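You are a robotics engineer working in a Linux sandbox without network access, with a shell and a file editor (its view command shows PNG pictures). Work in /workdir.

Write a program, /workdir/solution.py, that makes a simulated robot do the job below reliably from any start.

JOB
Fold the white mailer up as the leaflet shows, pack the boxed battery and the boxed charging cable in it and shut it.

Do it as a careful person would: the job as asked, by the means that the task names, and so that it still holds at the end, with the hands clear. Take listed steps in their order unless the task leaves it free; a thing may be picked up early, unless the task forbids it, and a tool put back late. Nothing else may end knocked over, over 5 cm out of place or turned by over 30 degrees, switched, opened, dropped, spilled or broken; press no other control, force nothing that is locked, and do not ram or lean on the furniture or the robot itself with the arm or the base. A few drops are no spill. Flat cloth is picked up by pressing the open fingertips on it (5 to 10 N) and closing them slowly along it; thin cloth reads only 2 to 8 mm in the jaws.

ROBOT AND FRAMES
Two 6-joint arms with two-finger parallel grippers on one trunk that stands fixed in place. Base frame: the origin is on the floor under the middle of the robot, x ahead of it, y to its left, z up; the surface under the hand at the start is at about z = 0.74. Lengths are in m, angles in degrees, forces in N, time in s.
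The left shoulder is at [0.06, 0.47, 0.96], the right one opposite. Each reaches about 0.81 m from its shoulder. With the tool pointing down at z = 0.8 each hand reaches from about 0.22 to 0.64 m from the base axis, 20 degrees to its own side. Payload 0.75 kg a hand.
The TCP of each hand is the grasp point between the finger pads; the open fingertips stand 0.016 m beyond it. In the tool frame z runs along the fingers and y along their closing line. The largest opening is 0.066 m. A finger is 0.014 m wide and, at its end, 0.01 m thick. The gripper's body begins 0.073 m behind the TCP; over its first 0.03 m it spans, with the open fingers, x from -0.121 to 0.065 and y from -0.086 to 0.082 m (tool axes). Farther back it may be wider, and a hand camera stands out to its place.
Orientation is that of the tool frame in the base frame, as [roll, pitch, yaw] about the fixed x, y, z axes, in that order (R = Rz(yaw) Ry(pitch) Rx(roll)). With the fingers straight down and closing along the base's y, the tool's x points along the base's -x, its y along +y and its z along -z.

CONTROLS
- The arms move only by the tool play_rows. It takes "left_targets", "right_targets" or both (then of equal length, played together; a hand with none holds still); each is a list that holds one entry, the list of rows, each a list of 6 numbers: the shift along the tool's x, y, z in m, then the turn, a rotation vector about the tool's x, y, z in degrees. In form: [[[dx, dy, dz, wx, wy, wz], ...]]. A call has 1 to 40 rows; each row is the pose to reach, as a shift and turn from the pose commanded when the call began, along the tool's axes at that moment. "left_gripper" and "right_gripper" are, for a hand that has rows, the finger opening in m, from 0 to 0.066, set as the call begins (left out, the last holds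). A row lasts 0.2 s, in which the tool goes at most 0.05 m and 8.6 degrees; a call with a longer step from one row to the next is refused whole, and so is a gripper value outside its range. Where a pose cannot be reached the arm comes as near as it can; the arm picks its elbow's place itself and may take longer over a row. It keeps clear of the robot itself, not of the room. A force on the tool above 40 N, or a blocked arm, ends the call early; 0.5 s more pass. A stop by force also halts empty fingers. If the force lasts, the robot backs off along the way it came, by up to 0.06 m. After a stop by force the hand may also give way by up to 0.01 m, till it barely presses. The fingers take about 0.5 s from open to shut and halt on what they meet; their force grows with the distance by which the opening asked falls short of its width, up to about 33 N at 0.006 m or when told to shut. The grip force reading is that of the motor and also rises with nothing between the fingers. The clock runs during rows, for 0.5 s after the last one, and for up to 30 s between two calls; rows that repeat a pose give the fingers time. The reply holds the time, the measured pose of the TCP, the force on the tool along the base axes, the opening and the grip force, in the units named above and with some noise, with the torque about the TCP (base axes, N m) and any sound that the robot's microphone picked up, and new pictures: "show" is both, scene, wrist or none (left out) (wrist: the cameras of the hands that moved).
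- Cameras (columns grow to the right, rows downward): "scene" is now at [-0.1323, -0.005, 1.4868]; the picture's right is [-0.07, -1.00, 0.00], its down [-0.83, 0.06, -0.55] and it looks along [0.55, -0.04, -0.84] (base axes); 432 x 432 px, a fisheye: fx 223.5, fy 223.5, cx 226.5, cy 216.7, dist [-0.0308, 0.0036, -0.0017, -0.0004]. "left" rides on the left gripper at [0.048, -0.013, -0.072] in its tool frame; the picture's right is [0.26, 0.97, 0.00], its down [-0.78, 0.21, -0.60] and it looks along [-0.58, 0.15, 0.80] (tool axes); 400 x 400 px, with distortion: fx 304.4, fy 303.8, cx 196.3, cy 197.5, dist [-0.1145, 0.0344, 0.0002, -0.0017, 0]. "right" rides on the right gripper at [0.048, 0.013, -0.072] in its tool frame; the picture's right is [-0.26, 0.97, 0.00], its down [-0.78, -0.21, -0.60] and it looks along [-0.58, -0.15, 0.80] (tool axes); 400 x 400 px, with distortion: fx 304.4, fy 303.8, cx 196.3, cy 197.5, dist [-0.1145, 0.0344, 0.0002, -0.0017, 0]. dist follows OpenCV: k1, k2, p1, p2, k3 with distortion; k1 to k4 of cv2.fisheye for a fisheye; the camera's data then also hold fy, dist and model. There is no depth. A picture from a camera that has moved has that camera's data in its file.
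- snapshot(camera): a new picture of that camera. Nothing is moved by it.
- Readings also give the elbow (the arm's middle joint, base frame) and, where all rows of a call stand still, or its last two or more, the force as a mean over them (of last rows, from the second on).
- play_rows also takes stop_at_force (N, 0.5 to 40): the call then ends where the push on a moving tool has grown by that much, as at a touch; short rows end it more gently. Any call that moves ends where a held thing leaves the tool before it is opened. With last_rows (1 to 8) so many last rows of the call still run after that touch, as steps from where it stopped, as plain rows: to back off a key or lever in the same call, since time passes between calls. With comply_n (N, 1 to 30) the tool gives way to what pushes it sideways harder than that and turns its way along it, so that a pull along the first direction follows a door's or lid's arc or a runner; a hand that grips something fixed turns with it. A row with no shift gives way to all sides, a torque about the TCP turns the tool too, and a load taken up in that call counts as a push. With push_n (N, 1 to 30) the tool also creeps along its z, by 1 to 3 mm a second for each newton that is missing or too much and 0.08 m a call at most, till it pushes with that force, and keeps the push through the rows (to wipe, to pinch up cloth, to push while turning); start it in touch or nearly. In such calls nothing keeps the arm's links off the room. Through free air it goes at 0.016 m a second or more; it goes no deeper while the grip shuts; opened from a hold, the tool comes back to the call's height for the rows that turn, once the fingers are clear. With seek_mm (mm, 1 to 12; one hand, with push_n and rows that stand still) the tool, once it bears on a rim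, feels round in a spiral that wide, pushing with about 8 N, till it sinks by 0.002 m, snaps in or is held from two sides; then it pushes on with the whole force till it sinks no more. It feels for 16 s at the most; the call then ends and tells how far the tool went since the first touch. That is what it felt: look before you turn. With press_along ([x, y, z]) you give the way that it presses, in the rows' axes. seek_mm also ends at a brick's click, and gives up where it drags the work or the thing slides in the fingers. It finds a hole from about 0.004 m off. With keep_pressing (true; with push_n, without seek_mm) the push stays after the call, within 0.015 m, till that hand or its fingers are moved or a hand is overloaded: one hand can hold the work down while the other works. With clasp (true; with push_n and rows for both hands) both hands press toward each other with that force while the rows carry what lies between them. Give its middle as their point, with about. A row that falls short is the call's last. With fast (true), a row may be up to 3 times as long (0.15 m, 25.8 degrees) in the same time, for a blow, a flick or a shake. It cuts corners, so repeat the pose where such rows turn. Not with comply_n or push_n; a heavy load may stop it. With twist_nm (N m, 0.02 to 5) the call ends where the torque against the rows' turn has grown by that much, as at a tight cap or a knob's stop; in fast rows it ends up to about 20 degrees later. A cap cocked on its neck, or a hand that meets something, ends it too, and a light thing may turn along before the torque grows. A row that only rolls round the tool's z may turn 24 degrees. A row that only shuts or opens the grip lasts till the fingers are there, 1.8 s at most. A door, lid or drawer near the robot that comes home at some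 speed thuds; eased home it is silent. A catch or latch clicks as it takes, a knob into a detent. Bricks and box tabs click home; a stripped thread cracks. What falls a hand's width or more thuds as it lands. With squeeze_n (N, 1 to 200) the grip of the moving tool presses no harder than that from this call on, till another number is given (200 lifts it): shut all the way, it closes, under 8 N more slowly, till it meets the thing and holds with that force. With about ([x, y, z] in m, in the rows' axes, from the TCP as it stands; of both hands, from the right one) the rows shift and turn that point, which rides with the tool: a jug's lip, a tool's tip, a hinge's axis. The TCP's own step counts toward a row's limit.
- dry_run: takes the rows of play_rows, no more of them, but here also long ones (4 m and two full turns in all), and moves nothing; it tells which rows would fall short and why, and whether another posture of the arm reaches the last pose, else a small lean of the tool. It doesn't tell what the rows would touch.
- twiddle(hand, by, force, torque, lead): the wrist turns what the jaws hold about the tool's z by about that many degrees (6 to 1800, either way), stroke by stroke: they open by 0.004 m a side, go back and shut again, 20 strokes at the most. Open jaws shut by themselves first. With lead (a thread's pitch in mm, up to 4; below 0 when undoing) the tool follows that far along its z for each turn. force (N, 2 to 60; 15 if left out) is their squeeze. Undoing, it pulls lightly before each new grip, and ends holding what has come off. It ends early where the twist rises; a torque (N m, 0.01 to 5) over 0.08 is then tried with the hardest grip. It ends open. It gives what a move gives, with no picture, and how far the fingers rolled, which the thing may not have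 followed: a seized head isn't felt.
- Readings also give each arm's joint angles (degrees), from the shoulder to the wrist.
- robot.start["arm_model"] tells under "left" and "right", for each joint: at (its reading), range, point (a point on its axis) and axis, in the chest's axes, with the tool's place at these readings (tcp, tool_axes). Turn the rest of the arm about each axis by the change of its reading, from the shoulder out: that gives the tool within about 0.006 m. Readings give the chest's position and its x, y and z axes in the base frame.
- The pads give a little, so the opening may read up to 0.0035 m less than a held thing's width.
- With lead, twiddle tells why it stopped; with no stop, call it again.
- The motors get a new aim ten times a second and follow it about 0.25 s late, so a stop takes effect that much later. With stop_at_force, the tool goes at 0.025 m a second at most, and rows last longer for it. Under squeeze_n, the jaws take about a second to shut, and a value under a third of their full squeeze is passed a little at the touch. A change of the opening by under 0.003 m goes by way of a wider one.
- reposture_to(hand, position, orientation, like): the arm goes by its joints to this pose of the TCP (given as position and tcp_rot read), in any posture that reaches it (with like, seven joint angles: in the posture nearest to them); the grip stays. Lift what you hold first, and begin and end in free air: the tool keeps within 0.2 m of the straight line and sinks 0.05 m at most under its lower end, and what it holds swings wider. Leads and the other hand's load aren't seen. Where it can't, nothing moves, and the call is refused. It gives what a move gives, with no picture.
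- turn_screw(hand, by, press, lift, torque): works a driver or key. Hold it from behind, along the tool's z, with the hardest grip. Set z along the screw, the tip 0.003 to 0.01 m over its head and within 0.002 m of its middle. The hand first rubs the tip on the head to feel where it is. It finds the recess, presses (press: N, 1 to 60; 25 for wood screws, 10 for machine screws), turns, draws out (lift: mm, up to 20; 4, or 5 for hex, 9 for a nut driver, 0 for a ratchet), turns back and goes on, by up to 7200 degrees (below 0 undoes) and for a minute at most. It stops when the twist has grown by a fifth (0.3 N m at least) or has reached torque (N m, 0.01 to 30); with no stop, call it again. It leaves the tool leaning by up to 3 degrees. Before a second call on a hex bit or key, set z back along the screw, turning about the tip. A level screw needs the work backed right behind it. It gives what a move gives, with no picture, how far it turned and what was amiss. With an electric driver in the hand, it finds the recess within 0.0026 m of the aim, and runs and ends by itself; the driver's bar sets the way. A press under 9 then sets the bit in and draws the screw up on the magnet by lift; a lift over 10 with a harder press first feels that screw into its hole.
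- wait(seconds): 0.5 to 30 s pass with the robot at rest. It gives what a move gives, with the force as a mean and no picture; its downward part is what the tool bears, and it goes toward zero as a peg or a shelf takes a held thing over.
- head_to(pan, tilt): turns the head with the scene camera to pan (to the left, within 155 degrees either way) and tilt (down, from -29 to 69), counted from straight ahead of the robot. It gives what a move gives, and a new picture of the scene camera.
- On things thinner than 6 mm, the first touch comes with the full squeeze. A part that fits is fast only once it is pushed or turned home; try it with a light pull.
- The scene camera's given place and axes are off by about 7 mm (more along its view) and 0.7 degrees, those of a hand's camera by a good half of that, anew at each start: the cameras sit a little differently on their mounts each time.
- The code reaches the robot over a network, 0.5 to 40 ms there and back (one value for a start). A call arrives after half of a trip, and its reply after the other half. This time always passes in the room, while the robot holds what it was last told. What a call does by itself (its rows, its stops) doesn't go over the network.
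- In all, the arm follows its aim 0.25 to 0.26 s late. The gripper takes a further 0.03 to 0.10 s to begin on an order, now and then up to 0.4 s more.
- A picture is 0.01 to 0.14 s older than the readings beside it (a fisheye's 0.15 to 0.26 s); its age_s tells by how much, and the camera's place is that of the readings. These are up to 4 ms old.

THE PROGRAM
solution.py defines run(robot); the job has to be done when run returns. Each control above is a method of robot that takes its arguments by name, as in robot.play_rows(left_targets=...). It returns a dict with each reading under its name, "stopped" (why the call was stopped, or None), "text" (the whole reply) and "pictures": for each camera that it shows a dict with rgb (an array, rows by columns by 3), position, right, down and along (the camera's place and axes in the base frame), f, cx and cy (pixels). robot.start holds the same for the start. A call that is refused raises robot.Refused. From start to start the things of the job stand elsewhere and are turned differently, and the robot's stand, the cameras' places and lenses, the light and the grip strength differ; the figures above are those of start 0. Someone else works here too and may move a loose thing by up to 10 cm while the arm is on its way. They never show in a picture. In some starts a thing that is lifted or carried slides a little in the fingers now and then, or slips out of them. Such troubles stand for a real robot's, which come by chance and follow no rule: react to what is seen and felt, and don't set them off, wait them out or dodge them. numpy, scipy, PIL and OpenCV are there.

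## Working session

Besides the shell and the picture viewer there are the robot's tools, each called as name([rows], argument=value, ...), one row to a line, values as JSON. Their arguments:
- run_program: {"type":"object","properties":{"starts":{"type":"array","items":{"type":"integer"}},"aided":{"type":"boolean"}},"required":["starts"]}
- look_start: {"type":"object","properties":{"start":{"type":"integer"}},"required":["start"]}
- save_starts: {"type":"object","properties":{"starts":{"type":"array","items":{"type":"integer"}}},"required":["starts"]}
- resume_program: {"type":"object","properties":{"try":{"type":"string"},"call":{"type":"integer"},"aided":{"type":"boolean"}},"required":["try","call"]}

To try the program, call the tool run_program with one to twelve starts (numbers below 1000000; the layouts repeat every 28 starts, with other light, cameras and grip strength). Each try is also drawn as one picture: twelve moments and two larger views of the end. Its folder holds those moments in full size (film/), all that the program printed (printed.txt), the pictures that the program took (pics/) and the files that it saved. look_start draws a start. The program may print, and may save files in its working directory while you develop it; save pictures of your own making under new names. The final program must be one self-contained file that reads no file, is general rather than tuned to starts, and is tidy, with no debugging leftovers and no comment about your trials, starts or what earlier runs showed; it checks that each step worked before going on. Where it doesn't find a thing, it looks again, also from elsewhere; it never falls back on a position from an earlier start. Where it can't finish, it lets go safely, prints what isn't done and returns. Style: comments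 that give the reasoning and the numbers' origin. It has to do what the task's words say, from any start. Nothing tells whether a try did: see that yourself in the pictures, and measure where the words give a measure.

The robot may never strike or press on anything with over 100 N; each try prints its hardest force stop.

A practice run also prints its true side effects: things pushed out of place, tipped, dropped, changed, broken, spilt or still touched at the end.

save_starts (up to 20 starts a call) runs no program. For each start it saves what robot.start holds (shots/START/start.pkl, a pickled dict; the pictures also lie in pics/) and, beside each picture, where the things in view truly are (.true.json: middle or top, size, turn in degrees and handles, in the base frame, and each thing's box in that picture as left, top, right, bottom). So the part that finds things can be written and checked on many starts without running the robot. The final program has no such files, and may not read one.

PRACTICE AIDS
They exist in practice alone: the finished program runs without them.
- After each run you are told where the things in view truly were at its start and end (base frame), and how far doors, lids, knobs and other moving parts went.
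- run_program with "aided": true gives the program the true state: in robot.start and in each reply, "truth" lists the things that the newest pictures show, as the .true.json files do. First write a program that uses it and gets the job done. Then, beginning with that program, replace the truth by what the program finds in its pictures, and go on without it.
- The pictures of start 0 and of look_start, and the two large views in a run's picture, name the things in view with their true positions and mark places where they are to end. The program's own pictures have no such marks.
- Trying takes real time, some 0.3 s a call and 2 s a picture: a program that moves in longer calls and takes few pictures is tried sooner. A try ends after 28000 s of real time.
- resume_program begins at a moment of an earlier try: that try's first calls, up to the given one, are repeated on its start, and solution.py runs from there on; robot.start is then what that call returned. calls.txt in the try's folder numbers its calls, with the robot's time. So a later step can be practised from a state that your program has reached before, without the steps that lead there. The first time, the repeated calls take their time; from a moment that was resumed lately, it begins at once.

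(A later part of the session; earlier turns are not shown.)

```bash
cd /workdir; ls; ls m; wc -l m/*.py; cat b.sh o.sh
```

```text
__pycache__
b.sh
design.py
last.sh
lg.py
m
mont.py
n
o.sh
pics
runs
shots
solution.py
src
start0
tmp
dev.py
eye.py
fold.py
geo.py
job.py
pack.py
rig.py
  107 m/dev.py
  338 m/eye.py
  380 m/fold.py
  247 m/geo.py
  143 m/job.py
  158 m/pack.py
  171 m/rig.py
 1544 total
#!/bin/bash
# ./b.sh "adopt=True,first=0,last=5,resume='071_start5/ck_3.pkl'" [extra files]
cd /workdir; o="$1"; shift; cat m/geo.py m/rig.py m/eye.py m/job.py m/fold.py m/pack.py m/dev.py "$@" > solution.py; echo "DEV.update($o)" >> solution.py; python3 -m py_compile solution.py
#!/bin/bash
# ./o.sh RUN [regex to drop] [width]
cd /workdir; for d in runs/$1*; do echo "# $d"; grep -vE "^(sight|calibrated|bias|resumed|width)${2:+|$2}" $d/out.txt | sed -E 's/ +/ /g; s/\[ /[/g; s/\. /  /g; s/ +/ /g; s/\.\]/]/g' | cut -c1-${3:-170}; done
```

```bash
cd /workdir; cat m/geo.py m/rig.py
```

```text
import re
from collections import namedtuple

import cv2
import numpy as np
from scipy.optimize import least_squares
from scipy.sparse.csgraph import dijkstra
from scipy.spatial import ConvexHull
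from scipy.spatial.transform import Rotation

LEFT, RIGHT = -1, 1
HANDS = (LEFT, RIGHT)
NAME = {LEFT: 'left', RIGHT: 'right'}
TABLE = 740.0
X, Y, Z = np.eye(3)


def sin(a):
    return np.sin(np.radians(a))


def cos(a):
    return np.cos(np.radians(a))


def unit(v):
    return np.asarray(v, float) / np.linalg.norm(v)


def turn(vector):
    """Rotation matrix of a rotation vector in degrees."""
    return cv2.Rodrigues(np.radians(np.asarray(vector, float)))[0]


def turn_of(R):
    return np.degrees(Rotation.from_matrix(R).as_rotvec())


def pose(p=(0, 0, 0), R=np.eye(3)):
    T = np.eye(4)
    T[:3, :3], T[:3, 3] = R, p
    return T


def inv(T):
    return pose(-T[:3, :3].T @ T[:3, 3], T[:3, :3].T)


def apply(T, P):
    return np.asarray(P, float) @ T[:3, :3].T + T[:3, 3]


def twist(x):
    return pose(x[:3], turn(x[3:]))


def between(A, B, t):
    return pose(A[:3, 3] + (B[:3, 3] - A[:3, 3]) * t, A[:3, :3] @ turn(turn_of(A[:3, :3].T @ B[:3, :3]) * t))


def gap(A, B):
    c = (np.trace(A[:3, :3].T @ B[:3, :3]) - 1) / 2
    return np.linalg.norm(A[:3, 3] - B[:3, 3]), np.degrees(np.arccos(np.clip(c, -1, 1)))


def shifted(T, d):
    return pose(T[:3, 3] + d, T[:3, :3])


def wrap(a, period=360):
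    return (a + period / 2) % period - period / 2


# ---------------------------------------------------------------- arms
UPPER_ARM, FOREARM, HAND, TCP = np.array([60., 0, 300]), 300., 216., pose([0, 0, -16])
DOWN = np.diag([-1., 1, -1])


def shoulder(h):
    return np.array([60., -470 * h, 960])


def links(h, q):
    R = turn(Z * h * q[0]) @ turn(Y * q[1])
    elbow = shoulder(h) + R @ UPPER_ARM
    R = R @ turn(Y * q[2])
    wrist = elbow + R[:, 2] * FOREARM
    R = R @ turn(Z * h * q[3]) @ turn(Y * q[4]) @ turn(Z * h * q[5])
    return elbow, wrist, pose(wrist + R[:, 2] * HAND, R)


def fk(h, q):
    return links(h, q)[2]


def ik(h, T):
    w = T[:3, 3] - T[:3, 2] * HAND - shoulder(h)
    upper, kink = np.linalg.norm(UPPER_ARM), np.arctan2(UPPER_ARM[0], UPPER_ARM[2])
    bend = np.arccos(np.clip((w @ w - upper ** 2 - FOREARM ** 2) / (2 * upper * FOREARM), -1, 1))
    waist = np.degrees(np.arctan2(w[1], w[0]))
    lift = np.degrees(np.arctan2(np.hypot(w[0], w[1]), w[2]) - kink
                      - np.arctan2(FOREARM * np.sin(bend), upper + FOREARM * np.cos(bend)))
    elbow = np.degrees(bend + kink)
    M = (turn(Z * waist) @ turn(Y * (lift + elbow))).T @ T[:3, :3]
    roll, pitch, spin = np.degrees([np.arctan2(M[1, 2], M[0, 2]), np.arccos(np.clip(M[2, 2], -1, 1)),
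                                    np.arctan2(M[2, 1], -M[2, 0])])
    return np.array([h * waist, lift, elbow, h * roll, pitch, h * spin])


def joint_room(q):
    """Degrees left to the nearest joint limit, to the stretched elbow and to the straight wrist."""
    return min(68 - q[1], q[2] - 18, 165 - q[2], 165 - abs(q[3]), q[4] - 12, 123 - q[4], 172 - abs(q[5]))


def tilt(h, side, back, spin):
    """Orientation of hand h in the mailer's frame, the left one being the right one's mirror image.
    Upright, its bulky camera housing points to azimuth spin (0: own side, 90: lid); then the
    hand leans by `side` degrees to its own side and by `back` degrees toward the lid."""
    return turn([-back, h * side, 0]) @ turn(Z * (spin if h == RIGHT else 180 - spin)) @ DOWN


class Solid:
    """A convex part of the gripper."""

    def __init__(self, corners):
        self.corners = np.array(corners, float)
        self.planes = np.unique(ConvexHull(self.corners).equations.round(6), axis=0)

    @classmethod
    def block(cls, xs, ys, depths):
        return cls([(x, y, -d) for x in xs for y in ys for d in depths])

    def distance(self, P):
        return (P @ self.planes[:, :3].T + self.planes[:, 3]).max(1)


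def finger_solid(sections):
    return Solid([(s * half, y, -depth) for depth, half, thick in sections for s in (-1, 1) for y in (0, thick)])


FINGERTIP = Solid.block((-7, 7), (0, 10), (0, 20))
FINGER = finger_solid([(20, 12, 10), (64, 28, 29), (86, 28, 38)])
BODY = [Solid.block((-30, 30), (-84, 84), (88, 119)),
        Solid.block((-121, 0), (-23, 23), (97, 152)),
        Solid.block((0, 65), (-27, 27), (77, 110)),
        Solid.block((-33, 33), (-40, 40), (119, 240))]


def hand_distance(T, opening, P):
    """Distances of the points P from the fingertips, the rest of the fingers and the body of a hand at T."""
    L = apply(inv(T), P)
    F = np.c_[L[:, 0], abs(L[:, 1]) - opening / 2, L[:, 2]]
    return FINGERTIP.distance(F), FINGER.distance(F), np.min([b.distance(L) for b in BODY], 0)


def solid_points(solid):
    c = solid.corners
    pairs = [(a, b) for i, a in enumerate(c) for b in c[:i]]
    return np.unique(np.round([a + (b - a) * t for a, b in pairs for t in (0, .25, .5, .75, 1)]), axis=0)


FINGER_POINTS = np.r_[FINGERTIP.corners, solid_points(FINGER)[::3], FINGER.corners]
BODY_POINTS = np.concatenate([solid_points(b) for b in BODY])


def hand_points(T, opening):
    F = FINGER_POINTS + Y * opening / 2
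    return apply(T, np.r_[F, F * [1, -1, 1]]), apply(T, BODY_POINTS)


# ---------------------------------------------------------------- mailer
CARD = 1.8


def mirrored(half):
    return half + [(-x, y) for x, y in half[::-1]]


def make_panels():
    """name: (parent, point on the hinge, direction away from the hinge, outline in the flat blank)"""
    panels = {
        'floor': (None, (0, 0), (0, 1), mirrored([(90.7, -53.6), (90.7, 53.6)])),
        'front': ('floor', (0, -53.6), (0, -1),
                  mirrored([(4, -101.4), (9.5, -106), (11, -111.6), (88.4, -111.6), (88.4, -53.6)])),
        'back': ('floor', (0, 53.6), (0, 1), mirrored([(88.4, 53.6), (88.4, 111.6)])),
        'lid': ('back', (0, 111.6), (0, 1), mirrored([(82.3, 111.6), (82.3, 215.5)])),
        'tuck': ('lid', (0, 215.5), (0, 1),
                 mirrored([(79.3, 215.5), (79.3, 248.5), (77.8, 256), (73.5, 262.7), (67, 267), (59.3, 268.5)]))}
    ear = [(88.4, 55.6), (137, 58.5), (137, 94.8), (112.5, 108.8), (88.4, 110.3)]
    for s in HANDS:
        for name, parent, x0, outline in (
                ('front ear', 'front', 88.4, [(x, -y) for x, y in ear]),
                ('back ear', 'back', 88.4, ear),
                ('wing', 'lid', 82.3, [(82.3, 113), (100, 119.5), (108, 126), (117, 136.5), (131.3, 158),
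                                       (131.3, 195), (82.3, 212.5)]),
                ('outer', 'floor', 90.7, [(90.7, -54.8), (148.8, -54.8), (148.8, 54.8), (90.7, 54.8)]),
                ('top', ('outer', s), 148.8, [(148.8, -51.8), (153.6, -51.8), (153.6, 51.8), (148.8, 51.8)]),
                ('inner', ('top', s), 153.6, [(x, y) for y, x in mirrored(
                    [(51.8, 153.6), (48.8, 210), (38, 210), (38, 211.5), (19, 211.5), (19, 210)])])):
            panels[name, s] = (parent, (s * x0, 0), (s, 0), [(s * x, y) for x, y in outline])
    return {name: (parent, np.r_[at, CARD / 2], np.r_[away, 0.], np.array([(x, y, CARD / 2) for x, y in outline]))
            for name, (parent, at, away, outline) in panels.items()}


def spread(outline, step):
    """Points along an outline and on a grid inside it."""
    rim = [a + (b - a) * t for a, b in zip(outline, np.roll(outline, -1, 0))
           for t in np.linspace(0, 1, int(np.linalg.norm(b - a) / step * 1.5) + 1, endpoint=False)]
    low, high = outline.min(0), outline.max(0)
    grid = [(x, y, low[2]) for x in np.arange(low[0] + step, high[0], step) for y in np.arange(low[1] + step, high[1], step)
            if cv2.pointPolygonTest(outline[:, :2].astype(np.float32), (x, y), False) > 0]
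    return np.array(rim + grid)


PANELS = make_panels()
PANEL_POINTS = {name: spread(panel[3], 11) for name, panel in PANELS.items()}


def frames(folds):
    """Where each panel of the flat blank has gone at these fold angles."""
    out = {}
    for name, (parent, at, away, _) in PANELS.items():
        R = turn(np.cross(away, Z) * folds.get(name, 0))
        out[name] = out[parent] @ pose(at - R @ at, R) if parent else np.eye(4)
    return out


def mailer_pose(place):
    return pose([place[0], place[1], TABLE], turn(Z * place[2]))


def on_panel(folds, name, x, y):
    """A point of a panel's outside, given in the flat blank, and the panel's inward normal."""
    T = frames(folds)[name]
    return apply(T, [x, y, 0]), T[:3, 2]


def tip_reach(R, direction, opening=0):
    """How far the fingertips stand out from their middle in a direction."""
    d = R.T @ direction
    return 7 * abs(d[0]) + (10 + opening / 2) * abs(d[1])


def pushing(folds, name, x, y, R):
    """Pose in which the shut fingertips touch a panel's outside about this point."""
    p, n = on_panel(folds, name, x, y)
    return pose(p - n * tip_reach(R, n), R)


# ---------------------------------------------------------------- motion
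class Failed(Exception):
    """A step did not work out."""


STIFFNESS = np.radians([80, 130, 220, 20, 50, 10]) * 1000
PARK = {h: pose([300, -400 * h, 985], DOWN) for h in HANDS}
WIDEST = 66


def droop(h, q):
    """How far each joint sags under the arm's weight and how far its friction holds it back, in degrees."""
    upper, fore = sin(q[1] + 11.3), sin(q[1] + q[2])
    hand = fore * cos(q[4]) + cos(q[1] + q[2]) * sin(q[4]) * cos(q[3])
    sag = np.array([0, 1.03 * upper + .8 * fore + .17 * hand, .37 * fore, -.48 * fore * sin(q[4]) * sin(q[3]), 0, 0])
    return sag, np.array([.15, .58, .33, .12, .26, .2]) + [0, .41, .3, .26, 0, 0] * abs(sag)


def jacobian(h, q):
    tip = fk(h, q)[:3, 3]
    return np.array([fk(h, q + 0.01 * e)[:3, 3] - tip for e in np.eye(6)]).T / np.radians(0.01)


class Arm:
    def __init__(self, h):
        self.h = h
        self.zero, self.mount = np.zeros(6), np.zeros(6)
        self.opening = WIDEST

    def adopt(self, command, q):
        self.command, self.q, self.pulled, self.force = command, q, q, np.zeros(3)
        sag, friction = droop(self.h, q)
        self.lag = np.clip((ik(self.h, command) + sag - q) / friction, -1, 1)

    def aim(self):
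        return fk(self.h, self.q + self.zero)

    def joints(self, T):
        q = ik(self.h, T) - self.zero
        if joint_room(q) < 0:
            raise Failed(f'the {NAME[self.h]} hand cannot reach a pose {q.round()}')
        return q

    def command_for(self, q, force):
        pulled = q + (jacobian(self.h, q).T @ force / STIFFNESS if force.any() else 0)
        self.lag = np.clip(self.lag + (pulled - self.pulled) / 0.1, -1, 1)
        self.q, self.pulled, self.force = q, pulled, force
        sag, friction = droop(self.h, q)
        return fk(self.h, pulled - sag + friction * self.lag)


class Rig:
    def __init__(self, robot):
        self.robot, self.last = robot, robot.start
        self.arm = {h: Arm(h) for h in HANDS}
        self.clicks = 0

    def call(self, name, **args):
        reply = getattr(self.robot, name)(**args)
        note_call(self, name, reply)
        if 'left_position' in reply:
            self.last = reply
        self.clicks += ''.join(re.findall('heard:.*', reply['text'])).count('click')
        return reply

    def read_pose(self, h):
        R = Rotation.from_euler('xyz', self.last[NAME[h] + '_tcp_rot'], degrees=True).as_matrix()
        return pose(np.array(self.last[NAME[h] + '_position']) * 1000, R) @ inv(TCP)

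    def read_joints(self, h):
        return ik(h, self.read_pose(h))

    def tip(self, h):
        return fk(h, self.read_joints(h) + self.arm[h].zero)

    def width(self, h):
        return self.last[NAME[h] + '_gripper_width'] * 1000

    def reposture(self, h, T):
        tcp = T @ TCP
        self.call('reposture_to', hand=NAME[h], position=(tcp[:3, 3] / 1000).tolist(), like=list(self.last[NAME[h] + '_joint angles']),
                  orientation=Rotation.from_matrix(tcp[:3, :3]).as_euler('xyz', degrees=True).tolist())
        self.arm[h].adopt(T, self.read_joints(h))

    def play(self, paths, rest=1, grip=None, **options):
        """paths: for each hand a list of (joints, force), one entry per row."""
        count, first = max(map(len, paths.values())) + rest, 0
        check_hands(self, paths, grip)
        while first < count:
            args, last = dict(options), min(count, first + 40)
            states = {h: [dict(vars(self.arm[h]))] for h in HANDS}
            for h, path in paths.items():
                arm = self.arm[h]
                origin, rows = inv(arm.command @ TCP), []
                for i in range(first, last):
                    T = arm.command_for(*path[min(i, len(path) - 1)])
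                    shift, angle = gap(arm.command @ TCP, T @ TCP)
                    arm.command = between(arm.command, T, 1 / max(1, shift / 46, angle / 8.3))
                    step = origin @ arm.command @ TCP
                    rows.append(np.r_[step[:3, 3] / 1000, turn_of(step[:3, :3])].tolist())
                    states[h].append(dict(vars(arm)))
                args[NAME[h] + '_targets'] = [rows]
                if grip and h in grip and first == 0:
                    args[NAME[h] + '_gripper'] = grip[h] / 1000
            reply = self.call('play_rows', **args)
            if reply['stopped']:
                row = re.search(r'row (\d+)', reply['stopped'])
                row, harmless = int(row[1]) if row else last - first, 'left the tool' in reply['stopped']
                for h in HANDS:
                    state = states[h][int(np.clip(row if harmless else row - 4, 0, len(states[h]) - 1))]
                    self.reposture(h, state['command'])
                    vars(self.arm[h]).update(state)
                last = first + row
            for h in grip or ():
                self.arm[h].opening = grip[h]
            if reply['stopped'] and not harmless:
                raise Failed(reply['stopped'])
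            first = last
        return reply

    def move(self, targets, step=12, push=None, **options):
        """Straight lines through the poses given for each hand, `step` mm a row."""
        targets = {h: [T] if np.ndim(T) == 2 else T for h, T in targets.items()}
        at = {h: self.arm[h].aim() for h in targets}
        force = {h: np.array((push or {}).get(h, self.arm[h].force), float) for h in targets}
        paths = {h: [] for h in targets}
        for k in range(max(map(len, targets.values()))):
            to = {h: poses[min(k, len(poses) - 1)] for h, poses in targets.items()}
            shift, angle = np.max([gap(at[h], to[h]) for h in targets], 0)
            rows = int(np.ceil(max(shift / step, angle / 5.5, 0.5) - 0.01))
            for h in targets:
                paths[h] += [(self.arm[h].joints(between(at[h], to[h], (i + 1) / rows)), force[h]) for i in range(rows)]
            at = to
        return self.play(paths, **options)

    def swing(self, routes, **options):
        """Through the joint positions given for each hand, evenly in the joints."""
        paths = {}
        for h, route in routes.items():
            paths[h] = []
            for a, b in zip([self.arm[h].q] + route, route):
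                poses = [fk(h, q) for q in np.linspace(a, b, 11)]
                shift, angle = 10 * np.max([gap(A, B) for A, B in zip(poses, poses[1:])], 0)
                rows = int(max(shift / 35, angle / 7)) + 1
                paths[h] += [(a + (b - a) * min(1, (i + 1) / (rows + 0.3)), np.zeros(3)) for i in range(rows + 1)]
        reply = self.play(paths, **options)
        for h in routes:
            arm = self.arm[h]
            shift, angle = gap(self.tip(h), arm.aim())
            if shift > 4 or angle > 2:
                say('RESYNC', h, shift, angle)
                q = arm.q
                self.reposture(h, arm.command)
                reply = self.play({h: [(q, np.zeros(3))]}, **options)
        return reply

    def press(self, h, force):
        arm = self.arm[h]
        return self.play({h: [(arm.q, f) for f in np.linspace(arm.force, force, 5)[1:]]}, rest=0)

    def grip(self, openings, rest=4, **options):
        return self.play({h: [(self.arm[h].q, self.arm[h].force)] for h in openings}, rest, openings, **options)

    def wait(self, seconds):
        return self.call('wait', seconds=seconds)

    def view(self, h):
        arm, picture = self.arm[h], self.call('snapshot', camera=NAME[h])['pictures'][NAME[h]]
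        return View(picture, hand_camera(h, self.read_joints(h), arm.zero, arm.mount))
```

```bash
cd /workdir; cat m/eye.py
```

```text
# ---------------------------------------------------------------- cameras
def camera_in_hand(h):
    return TCP @ pose([48, 13 * h, -72], turn(Z * (90 + 14.8 * h)) @ turn(X * -36.55))


def hand_camera(h, q, zero, mount):
    return fk(h, q + zero) @ camera_in_hand(h) @ twist(mount)


def looking(h, eye, at, spin):
    """Pose of the hand that puts its camera at eye, with the point `at` in the picture's free upper part."""
    along = unit(np.array(at) - eye)
    right = unit(np.cross(along, [0.01, 0.02, 1]))
    R = np.c_[right, np.cross(along, right), along] @ turn(Z * spin) @ turn(X * -7)
    return pose(eye, R) @ inv(camera_in_hand(h))


class View:
    """A picture and the pose of the camera that took it."""

    def __init__(self, picture, camera=None):
        self.rgb = picture['rgb'].astype(np.float32)
        self.smooth = cv2.GaussianBlur(self.rgb, (0, 0), 0.8) + 1
        self.K = np.array([[picture['f'], 0, picture['cx']], [0, picture['fy'], picture['cy']], [0, 0, 1]])
        self.dist, self.fisheye = np.array(picture['dist'], float), picture['model'] == 'fisheye'
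        if camera is None:
            u, _, v = np.linalg.svd(np.c_[picture['right'], picture['down'], picture['along']])
            camera = pose(np.array(picture['position']) * 1000, u @ v)
        self.camera = camera

    def project(self, P, camera=None):
        x, y, z = np.moveaxis(apply(inv(self.camera if camera is None else camera), P), -1, 0)
        k = self.dist
        if self.fisheye:
            r = np.hypot(x, y) + 1e-9
            t = np.arctan2(r, z)
            scale = t * np.polyval(np.r_[k[3::-1], 1], t * t) / r
            u, v = x * scale, y * scale
        else:
            a, b = x / np.maximum(z, 0.1), y / np.maximum(z, 0.1)
            r2 = np.minimum(a * a + b * b, 2)
            scale = np.polyval([k[4], k[1], k[0], 1], r2)
            u = a * scale + 2 * k[2] * a * b + k[3] * (r2 + 2 * a * a)
            v = b * scale + 2 * k[3] * a * b + k[2] * (r2 + 2 * b * b)
        return np.stack([u, v], -1) * np.diag(self.K)[:2] + self.K[:2, 2]

    def from_above(self, xs, ys, z):
        gx, gy = np.meshgrid(xs, ys, indexing='ij')
        return sample(self.rgb, self.project(np.stack([gx, gy, np.full(gx.shape, z)], -1)))


def sample(image, uv):
    uv = np.asarray(uv, np.float32)
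    grid = uv if uv.ndim == 3 else uv[None]
    return cv2.remap(image, grid[..., 0], grid[..., 1], cv2.INTER_LINEAR).reshape(uv.shape[:-1] + image.shape[2:])


def rim_of(outline, step):
    return np.array([a + (b - a) * t for a, b in zip(outline, np.roll(outline, -1, 0))
                     for t in np.linspace(0, 1, int(np.linalg.norm(b - a) / step) + 1, endpoint=False)])


PANEL_RIMS = {name: rim_of(panel[3], 5) for name, panel in PANELS.items()}


def mailer_faces(view, T, folds):
    """The rim of each panel's face toward the camera."""
    faces = []
    for name, F in frames(folds).items():
        side = np.sign(apply(inv(T @ F), view.camera[:3, 3])[2])
        faces.append(apply(T @ F, PANEL_RIMS[name] + side * CARD / 2 * Z))
    return faces


def cover(view, faces, scale=1):
    mask = np.zeros(np.array(view.rgb.shape[:2]) * scale, np.uint8)
    for face in faces:
        cv2.fillPoly(mask, [np.round(((view.project(face) + 0.5) * scale - 0.5) * 16).astype(np.int32)], 1, shift=4)
    return mask


def silhouette(view, faces):
    """Which of the faces' rim points lie on the silhouette, and the outward normals there."""
    normals, straight = [], []
    for face in faces:
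        uv = view.project(face)
        ahead, behind = np.roll(face, -1, 0) - face, face - np.roll(face, 1, 0)
        straight.append(np.linalg.norm(ahead - behind, axis=1) < 0.01)
        along = np.roll(uv, -1, 0) - np.roll(uv, 1, 0)
        sense = np.sign(cv2.contourArea(uv.astype(np.float32), True))
        normals.append(sense * along[:, ::-1] * [1, -1] / (np.linalg.norm(along, axis=1)[:, None] + 1e-9))
    P, normal, mask = np.concatenate(faces), np.concatenate(normals), cover(view, faces, 3)
    uv = view.project(P)
    inner, near, far = (sample(mask, (uv + normal * d + 0.5) * 3 - 0.5) for d in (-3, 0.9, 4))
    seen = (uv > 4).all(1) & (uv < len(view.rgb) - 5).all(1) & (apply(inv(view.camera), P)[:, 2] > 30)
    keep = np.flatnonzero(np.concatenate(straight) & seen & (inner > near + far))
    return keep, normal[keep]


def trace(colour, uv, normal, reach):
    """How far along each normal the thing's colour ends; nan where it does not."""
    s = np.arange(-reach - 3, reach + 3.1, 0.5)
    score, inside, outside = np.moveaxis(sample(colour, uv[:, None] + normal[:, None] * s[:, None]), -1, 0)
    drop = score[:, 4:-8] - score[:, 8:-4]
    peak = (drop >= np.roll(drop, 1, 1)) & (drop >= np.roll(drop, -1, 1)) & (inside[:, :-12] > 0.5) & (outside[:, 12:] > 0.5)
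    peak[:, [0, -1]] = False
    i, k = np.arange(len(uv)), np.clip((drop * peak).argmax(1), 1, drop.shape[1] - 2)
    a, b, c = drop[i, k - 1], drop[i, k], drop[i, k + 1]
    return np.where(peak[i, k] & (b > 4), s[k + 6] + 0.25 * (a - c) / np.minimum(a - 2 * b + c, -1e-6), np.nan)


Fit = namedtuple('Fit', 'x doubt share index edge normal')


def fit_outline(view, colour, model, spread, reaches):
    """Finds the parameters x for which the faces model(x) show the silhouette in the picture."""
    spread = np.array(spread, float)
    x = np.zeros(len(spread))
    for reach in reaches:
        faces = model(x)
        index, normal = silhouette(view, faces)
        if len(index) < 8:
            return None
        uv = view.project(np.concatenate(faces)[index])
        offset = trace(colour, uv, normal, reach)
        found = ~np.isnan(offset)
        expected = (found | (sample(colour, uv - 3 * normal)[:, 1:].sum(1) * sample(colour, uv + 3 * normal)[:, 1:].sum(1) > 0.5)).sum()
        index, normal, uv, offset = index[found], normal[found], uv[found], offset[found]
        if len(index) < 8:
            return None
        slope = np.array([((view.project(np.concatenate(model(x + 0.01 * e))[index]) - uv) * normal).sum(1) * 100
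                          for e in np.eye(len(x))]).T
        step, prior = np.zeros(len(x)), (2.5 / spread) ** 2
        for scale in np.geomspace(reach, reach / 5, 8):
            weight = 1 / (1 + ((offset - slope @ step) / scale) ** 2)
            stiffness = slope.T * weight @ slope + np.diag(prior)
            step = np.linalg.solve(stiffness, slope.T * weight @ offset - prior * x)
        x = x + step
    good = abs(offset - slope @ step) < 1.5
    return Fit(x, 2.5 * np.sqrt(np.diag(np.linalg.inv(stiffness))), good.sum() / expected,
               index[good], (uv + normal * offset[:, None])[good], normal[good])


def card_colour(view, faces):
    """Per pixel: a score that is positive on card and negative on wood, whether it is card, whether it is wood."""
    red, _, blue = np.moveaxis(view.smooth, -1, 0)
    mask = cover(view, faces)
    around = cv2.dilate(mask, np.ones((41, 41))) > 0
    lit = red > 0.42 * np.percentile(red[around], 80)
    wood, card = np.percentile((blue / red)[around & lit], [12, 80])
    score = blue - (wood + card) / 2 * red
    return np.dstack([score, lit & (score > 0) & (blue / red < card + 0.2), lit & (score < 0)]).astype(np.float32)


def best_match(scores, cell, corner, kernels_at, yaws):
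    best = (-np.inf, None)
    for yaw in yaws:
        match = sum(cv2.filter2D(np.float32(score), -1, np.float32(kernel), borderType=cv2.BORDER_CONSTANT)
                    for score, kernel in zip(scores, kernels_at(yaw)))
        i, j = np.unravel_index(match.argmax(), match.shape)
        if match[i, j] > best[0]:
            best = (match[i, j], np.array([corner[0] + i * cell, corner[1] + j * cell, yaw], float))
    return best


def stencil(outlines, yaw, cell, size):
    shape = np.zeros((2 * size + 1, 2 * size + 1), np.uint8)
    for outline in outlines:
        corners = apply(pose(R=turn(Z * yaw)), outline)[:, 1::-1] / cell + size
        cv2.fillPoly(shape, [np.round(corners * 16).astype(np.int32)], 1, shift=4)
    return shape


def card_map(view, xs, ys):
    """The table from above: 1 on white card, -1 on wood, 0 on anything else."""
    red, _, blue = np.moveaxis(view.from_above(xs, ys, TABLE) + 1, -1, 0)
    middle = np.outer((xs > 250) & (xs < 550), abs(ys) < 350)
    lit = red > 0.55 * np.percentile(red[middle], 70)
    wood, white = np.percentile((blue / red)[middle & lit], [25, 92])
    return np.clip((blue / red - (wood + white) / 2) / (white - wood) * 3, -1, 1) * lit * (blue / red < white + 0.2)


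def find_mailer(view, folds, near, yaws):
    cell, eye = 4, view.camera[:3, 3]
    xs, ys = np.arange(0, 850, cell), np.arange(-550, 550, cell)

    def kernel(yaw):
        faces = mailer_faces(view, mailer_pose([*near, yaw]), folds)
        shape = stencil([eye + (P - eye) * (TABLE - eye[2]) / (P[:, 2:] - eye[2]) - [*near, 0] for P in faces], 0, cell, 78)
        around, rim = cv2.dilate(shape, np.ones((11, 11))) - shape, shape - cv2.erode(shape, np.ones((11, 11)))
        return [(rim / rim.sum() + 0.5 * shape / shape.sum() - 1.5 * around / around.sum()) / 3]
    return best_match([card_map(view, xs, ys)], cell, (xs[0], ys[0]), kernel, yaws)


def table_edge(view):
    xs, ys = np.arange(170, 560, 2), np.arange(-340, 340, 4)
    wood = (card_map(view, xs, ys) < -0.5).mean(1)
    return xs[np.argmax(wood > 0.3)]


def fit_mailer(view, place, folds, guesses, reaches):
    """The mailer's place and fold angles in a picture: (place, folds, fit), or None."""
    def state(x):
        return place + x[:3], {**folds, **{name: folds[name] + a for name, a in zip(loose, x[3:])}}

    def model(x):
        at, angles = state(x)
        return mailer_faces(view, mailer_pose(at), angles)
    colour = card_colour(view, mailer_faces(view, mailer_pose(place), folds))
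    vote = colour[..., 1] - colour[..., 2]
    folds = max(({**folds, **guess} for guess in guesses),
                key=lambda angles: (cover(view, mailer_faces(view, mailer_pose(place), angles)) * vote).sum())
    loose = [name for name, angle in folds.items() if angle not in (0, 90) and not view.fisheye]
    fit = fit_outline(view, colour, model, [8, 8, 3] + [3] * len(loose), reaches)
    return fit and (*state(fit.x), fit)


class Item:
    def __init__(self, name, size, side):
        self.name, self.size, self.side, self.place = name, np.array(size, float), side, None
        w, l, t = self.size * [0.5, 0.5, 1]
        self.corners = np.array([(x, y, z) for z in (0, t) for x, y in ((-w, -l), (w, -l), (w, l), (-w, l))])
        self.rims = [rim_of(self.corners[list(face)], 3) for face in
                     ((0, 1, 2, 3), (4, 5, 6, 7), (0, 1, 5, 4), (1, 2, 6, 5), (2, 3, 7, 6), (3, 0, 4, 7))]

    def faces(self, T=None):
        return [apply(mailer_pose(self.place) if T is None else T, rim) for rim in self.rims]

    def colour(self, view):
        red, green, blue = np.moveaxis(view.smooth, -1, 0)
        if self.name == 'battery':
            score = green - np.maximum(1.08 * red, 1.05 * blue)
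        else:
            score = 0.6 * red - np.maximum(green, 1.2 * blue)
        lit = view.smooth.max(2) > 0.25 * np.percentile(red, 80)
        return np.dstack([score, lit & (score > 0.04 * (red + green)), lit & (score < 0)]).astype(np.float32)

    def find(self, view, xs, ys, ruled_out=()):
        cell = xs[1] - xs[0]
        image = view.from_above(xs, ys, TABLE + self.size[2] * 0.75)
        for x, y, _ in ruled_out:
            image[np.hypot(xs[:, None] - x, ys - y) < 45] = 0
        red, green, blue = np.moveaxis(image + 8, -1, 0)
        if self.name == 'battery':
            score = np.clip((green / np.maximum(red, blue) - 0.95) / 0.25, 0, 1)
        else:
            score = np.clip((0.72 - np.maximum(green, blue) / red) / 0.14, 0, 1)
        bluish = np.clip((blue / red - 1.1) / 0.2, 0, 1) * (blue > green)
        size = int(66 / cell)

        def kernel(yaw):
            label, box, margin, around = (stencil([self.corners[:4] * scale], yaw, cell, size)
                                          for scale in ([0.6, 0.25, 0], [1, 1, 0], [1.15, 1.1, 0], [1.55, 1.35, 0]))
            ink, beside = (box - label) / (box - label).sum(), (around - margin) / (around - margin).sum()
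            return ink - 0.6 * label / label.sum() - beside, -beside
        return best_match([score, bluish], cell, (xs[0], ys[0]), kernel, range(0, 180, 6))

    def measure(self, view, near):
        """Its place and the height of its underside over the table from a hand camera's picture, or None."""
        score, place = self.find(view, near[0] + np.arange(-160, 160, 2.), near[1] + np.arange(-160, 160, 2.))
        fit = fit_outline(view, self.colour(view), lambda x: self.faces(shifted(mailer_pose(place + x[:3]), Z * x[3])),
                          [6, 6, 6, 3], (16, 8, 4, 4))
        audit_item(self, view, score, place, fit)
        if fit and score > 0.2 and fit.share > 0.5 and max(fit.doubt[:3]) < 2 and abs(fit.x[3]) < 9:
            return place + fit.x[:3], fit.x[3]
        return None

    def slip(self, view, T):
        """How far it has shifted and turned in the fingers from the pose T, or None if it is not seen there."""
        fit = fit_outline(view, self.colour(view), lambda x: self.faces(T @ twist(x)), [1.5, 8, 4, 8, 2, 2], (40, 20, 10, 5))
        audit_held(self, view, T, fit)
        return fit.x if fit and fit.share > 0.4 else None


def survey_postures(h, place, count=6):
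    rng, options = np.random.default_rng(3), []
    for _ in range(20000):
        at = apply(mailer_pose(place), [rng.uniform(-30, 100) * h, rng.uniform(-20, 120), 0])
        eye = at + rng.uniform([-150, -170, 200], [150, 170, 330])
        T = looking(h, eye, at, rng.uniform(0, 360))
        q = ik(h, T)
        if joint_room(q) > 6 and T[2, 3] > 850 and T[2, 2] < -0.55 and 250 < T[0, 3] < 500 and abs(q[3]) < 60 and eye[0] > 220:
            options.append(q)
        if len(options) == 60:
            break
    options, chosen = np.array(options), options[:1]
    while len(chosen) < count:
        apart = np.min([np.linalg.norm((options - q) * [3, 2, 2, 2, 2, 1], axis=1) for q in chosen], 0)
        chosen.append(options[apart.argmax()])
    return sorted(chosen, key=lambda q: q[5])


def blank_edges(view, place, reaches):
    """Points of the flat blank's outline, where the picture shows them and the outline's normals there."""
    T = mailer_pose(place)
    faces = mailer_faces(view, T, {})

    def model(x):
        return [apply(view.camera @ twist(x) @ inv(view.camera), face) for face in faces]
    fit = fit_outline(view, card_colour(view, faces), model, [10, 10, 10, 3, 3, 3], reaches)
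    if fit and fit.share > 0.7 and len(fit.index) > 50:
        return apply(inv(T), np.concatenate(faces))[fit.index], fit.edge, fit.normal
    return None


def calibrate(rig, place):
    shots = []
    for h in HANDS:
        for q in survey_postures(h, place):
            shots.append((h, View(rig.swing({h: [q]}, show='wrist')['pictures'][NAME[h]]), rig.read_joints(h)))
        rig.swing({h: [ik(h, PARK[h])]})
    spread, x = np.tile([1.5] * 6 + [3, 3, 5, 0.4, 0.4, 0.4], 2), np.zeros(27)

    def camera(x, h, q):
        return hand_camera(h, q, *x[:24].reshape(2, 2, 6)[HANDS.index(h)])

    def errors(x):
        return np.concatenate([x[:24] / spread * 1.5] + [
            ((view.project(apply(mailer_pose(place + x[24:]), P), camera(x, h, q)) - edge) * normal).sum(1)
            for h, view, q, (P, edge, normal) in good])
    for reaches in ((40, 30, 20, 10, 5, 3), (20, 10, 5, 3)):
        good = []
        for h, view, q in shots:
            view.camera = camera(x, h, q)
            edges = blank_edges(view, place + x[24:], reaches)
            good += [(h, view, q, edges)] if edges else []
        if not good:
            return None
        fit = least_squares(errors, x, loss='soft_l1', f_scale=0.7)
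        x = fit.x
        say('calibrated', len(good), np.median(abs(fit.fun)).round(2), place + x[24:])
    if min(sum(shot[0] == h for shot in good) for h in HANDS) < 4 or np.median(abs(fit.fun)) > 0.7:
        return None
    for h, (zero, mount) in zip(HANDS, x[:24].reshape(2, 2, 6)):
        rig.arm[h].zero, rig.arm[h].mount = zero, mount
    return place + x[24:]
```

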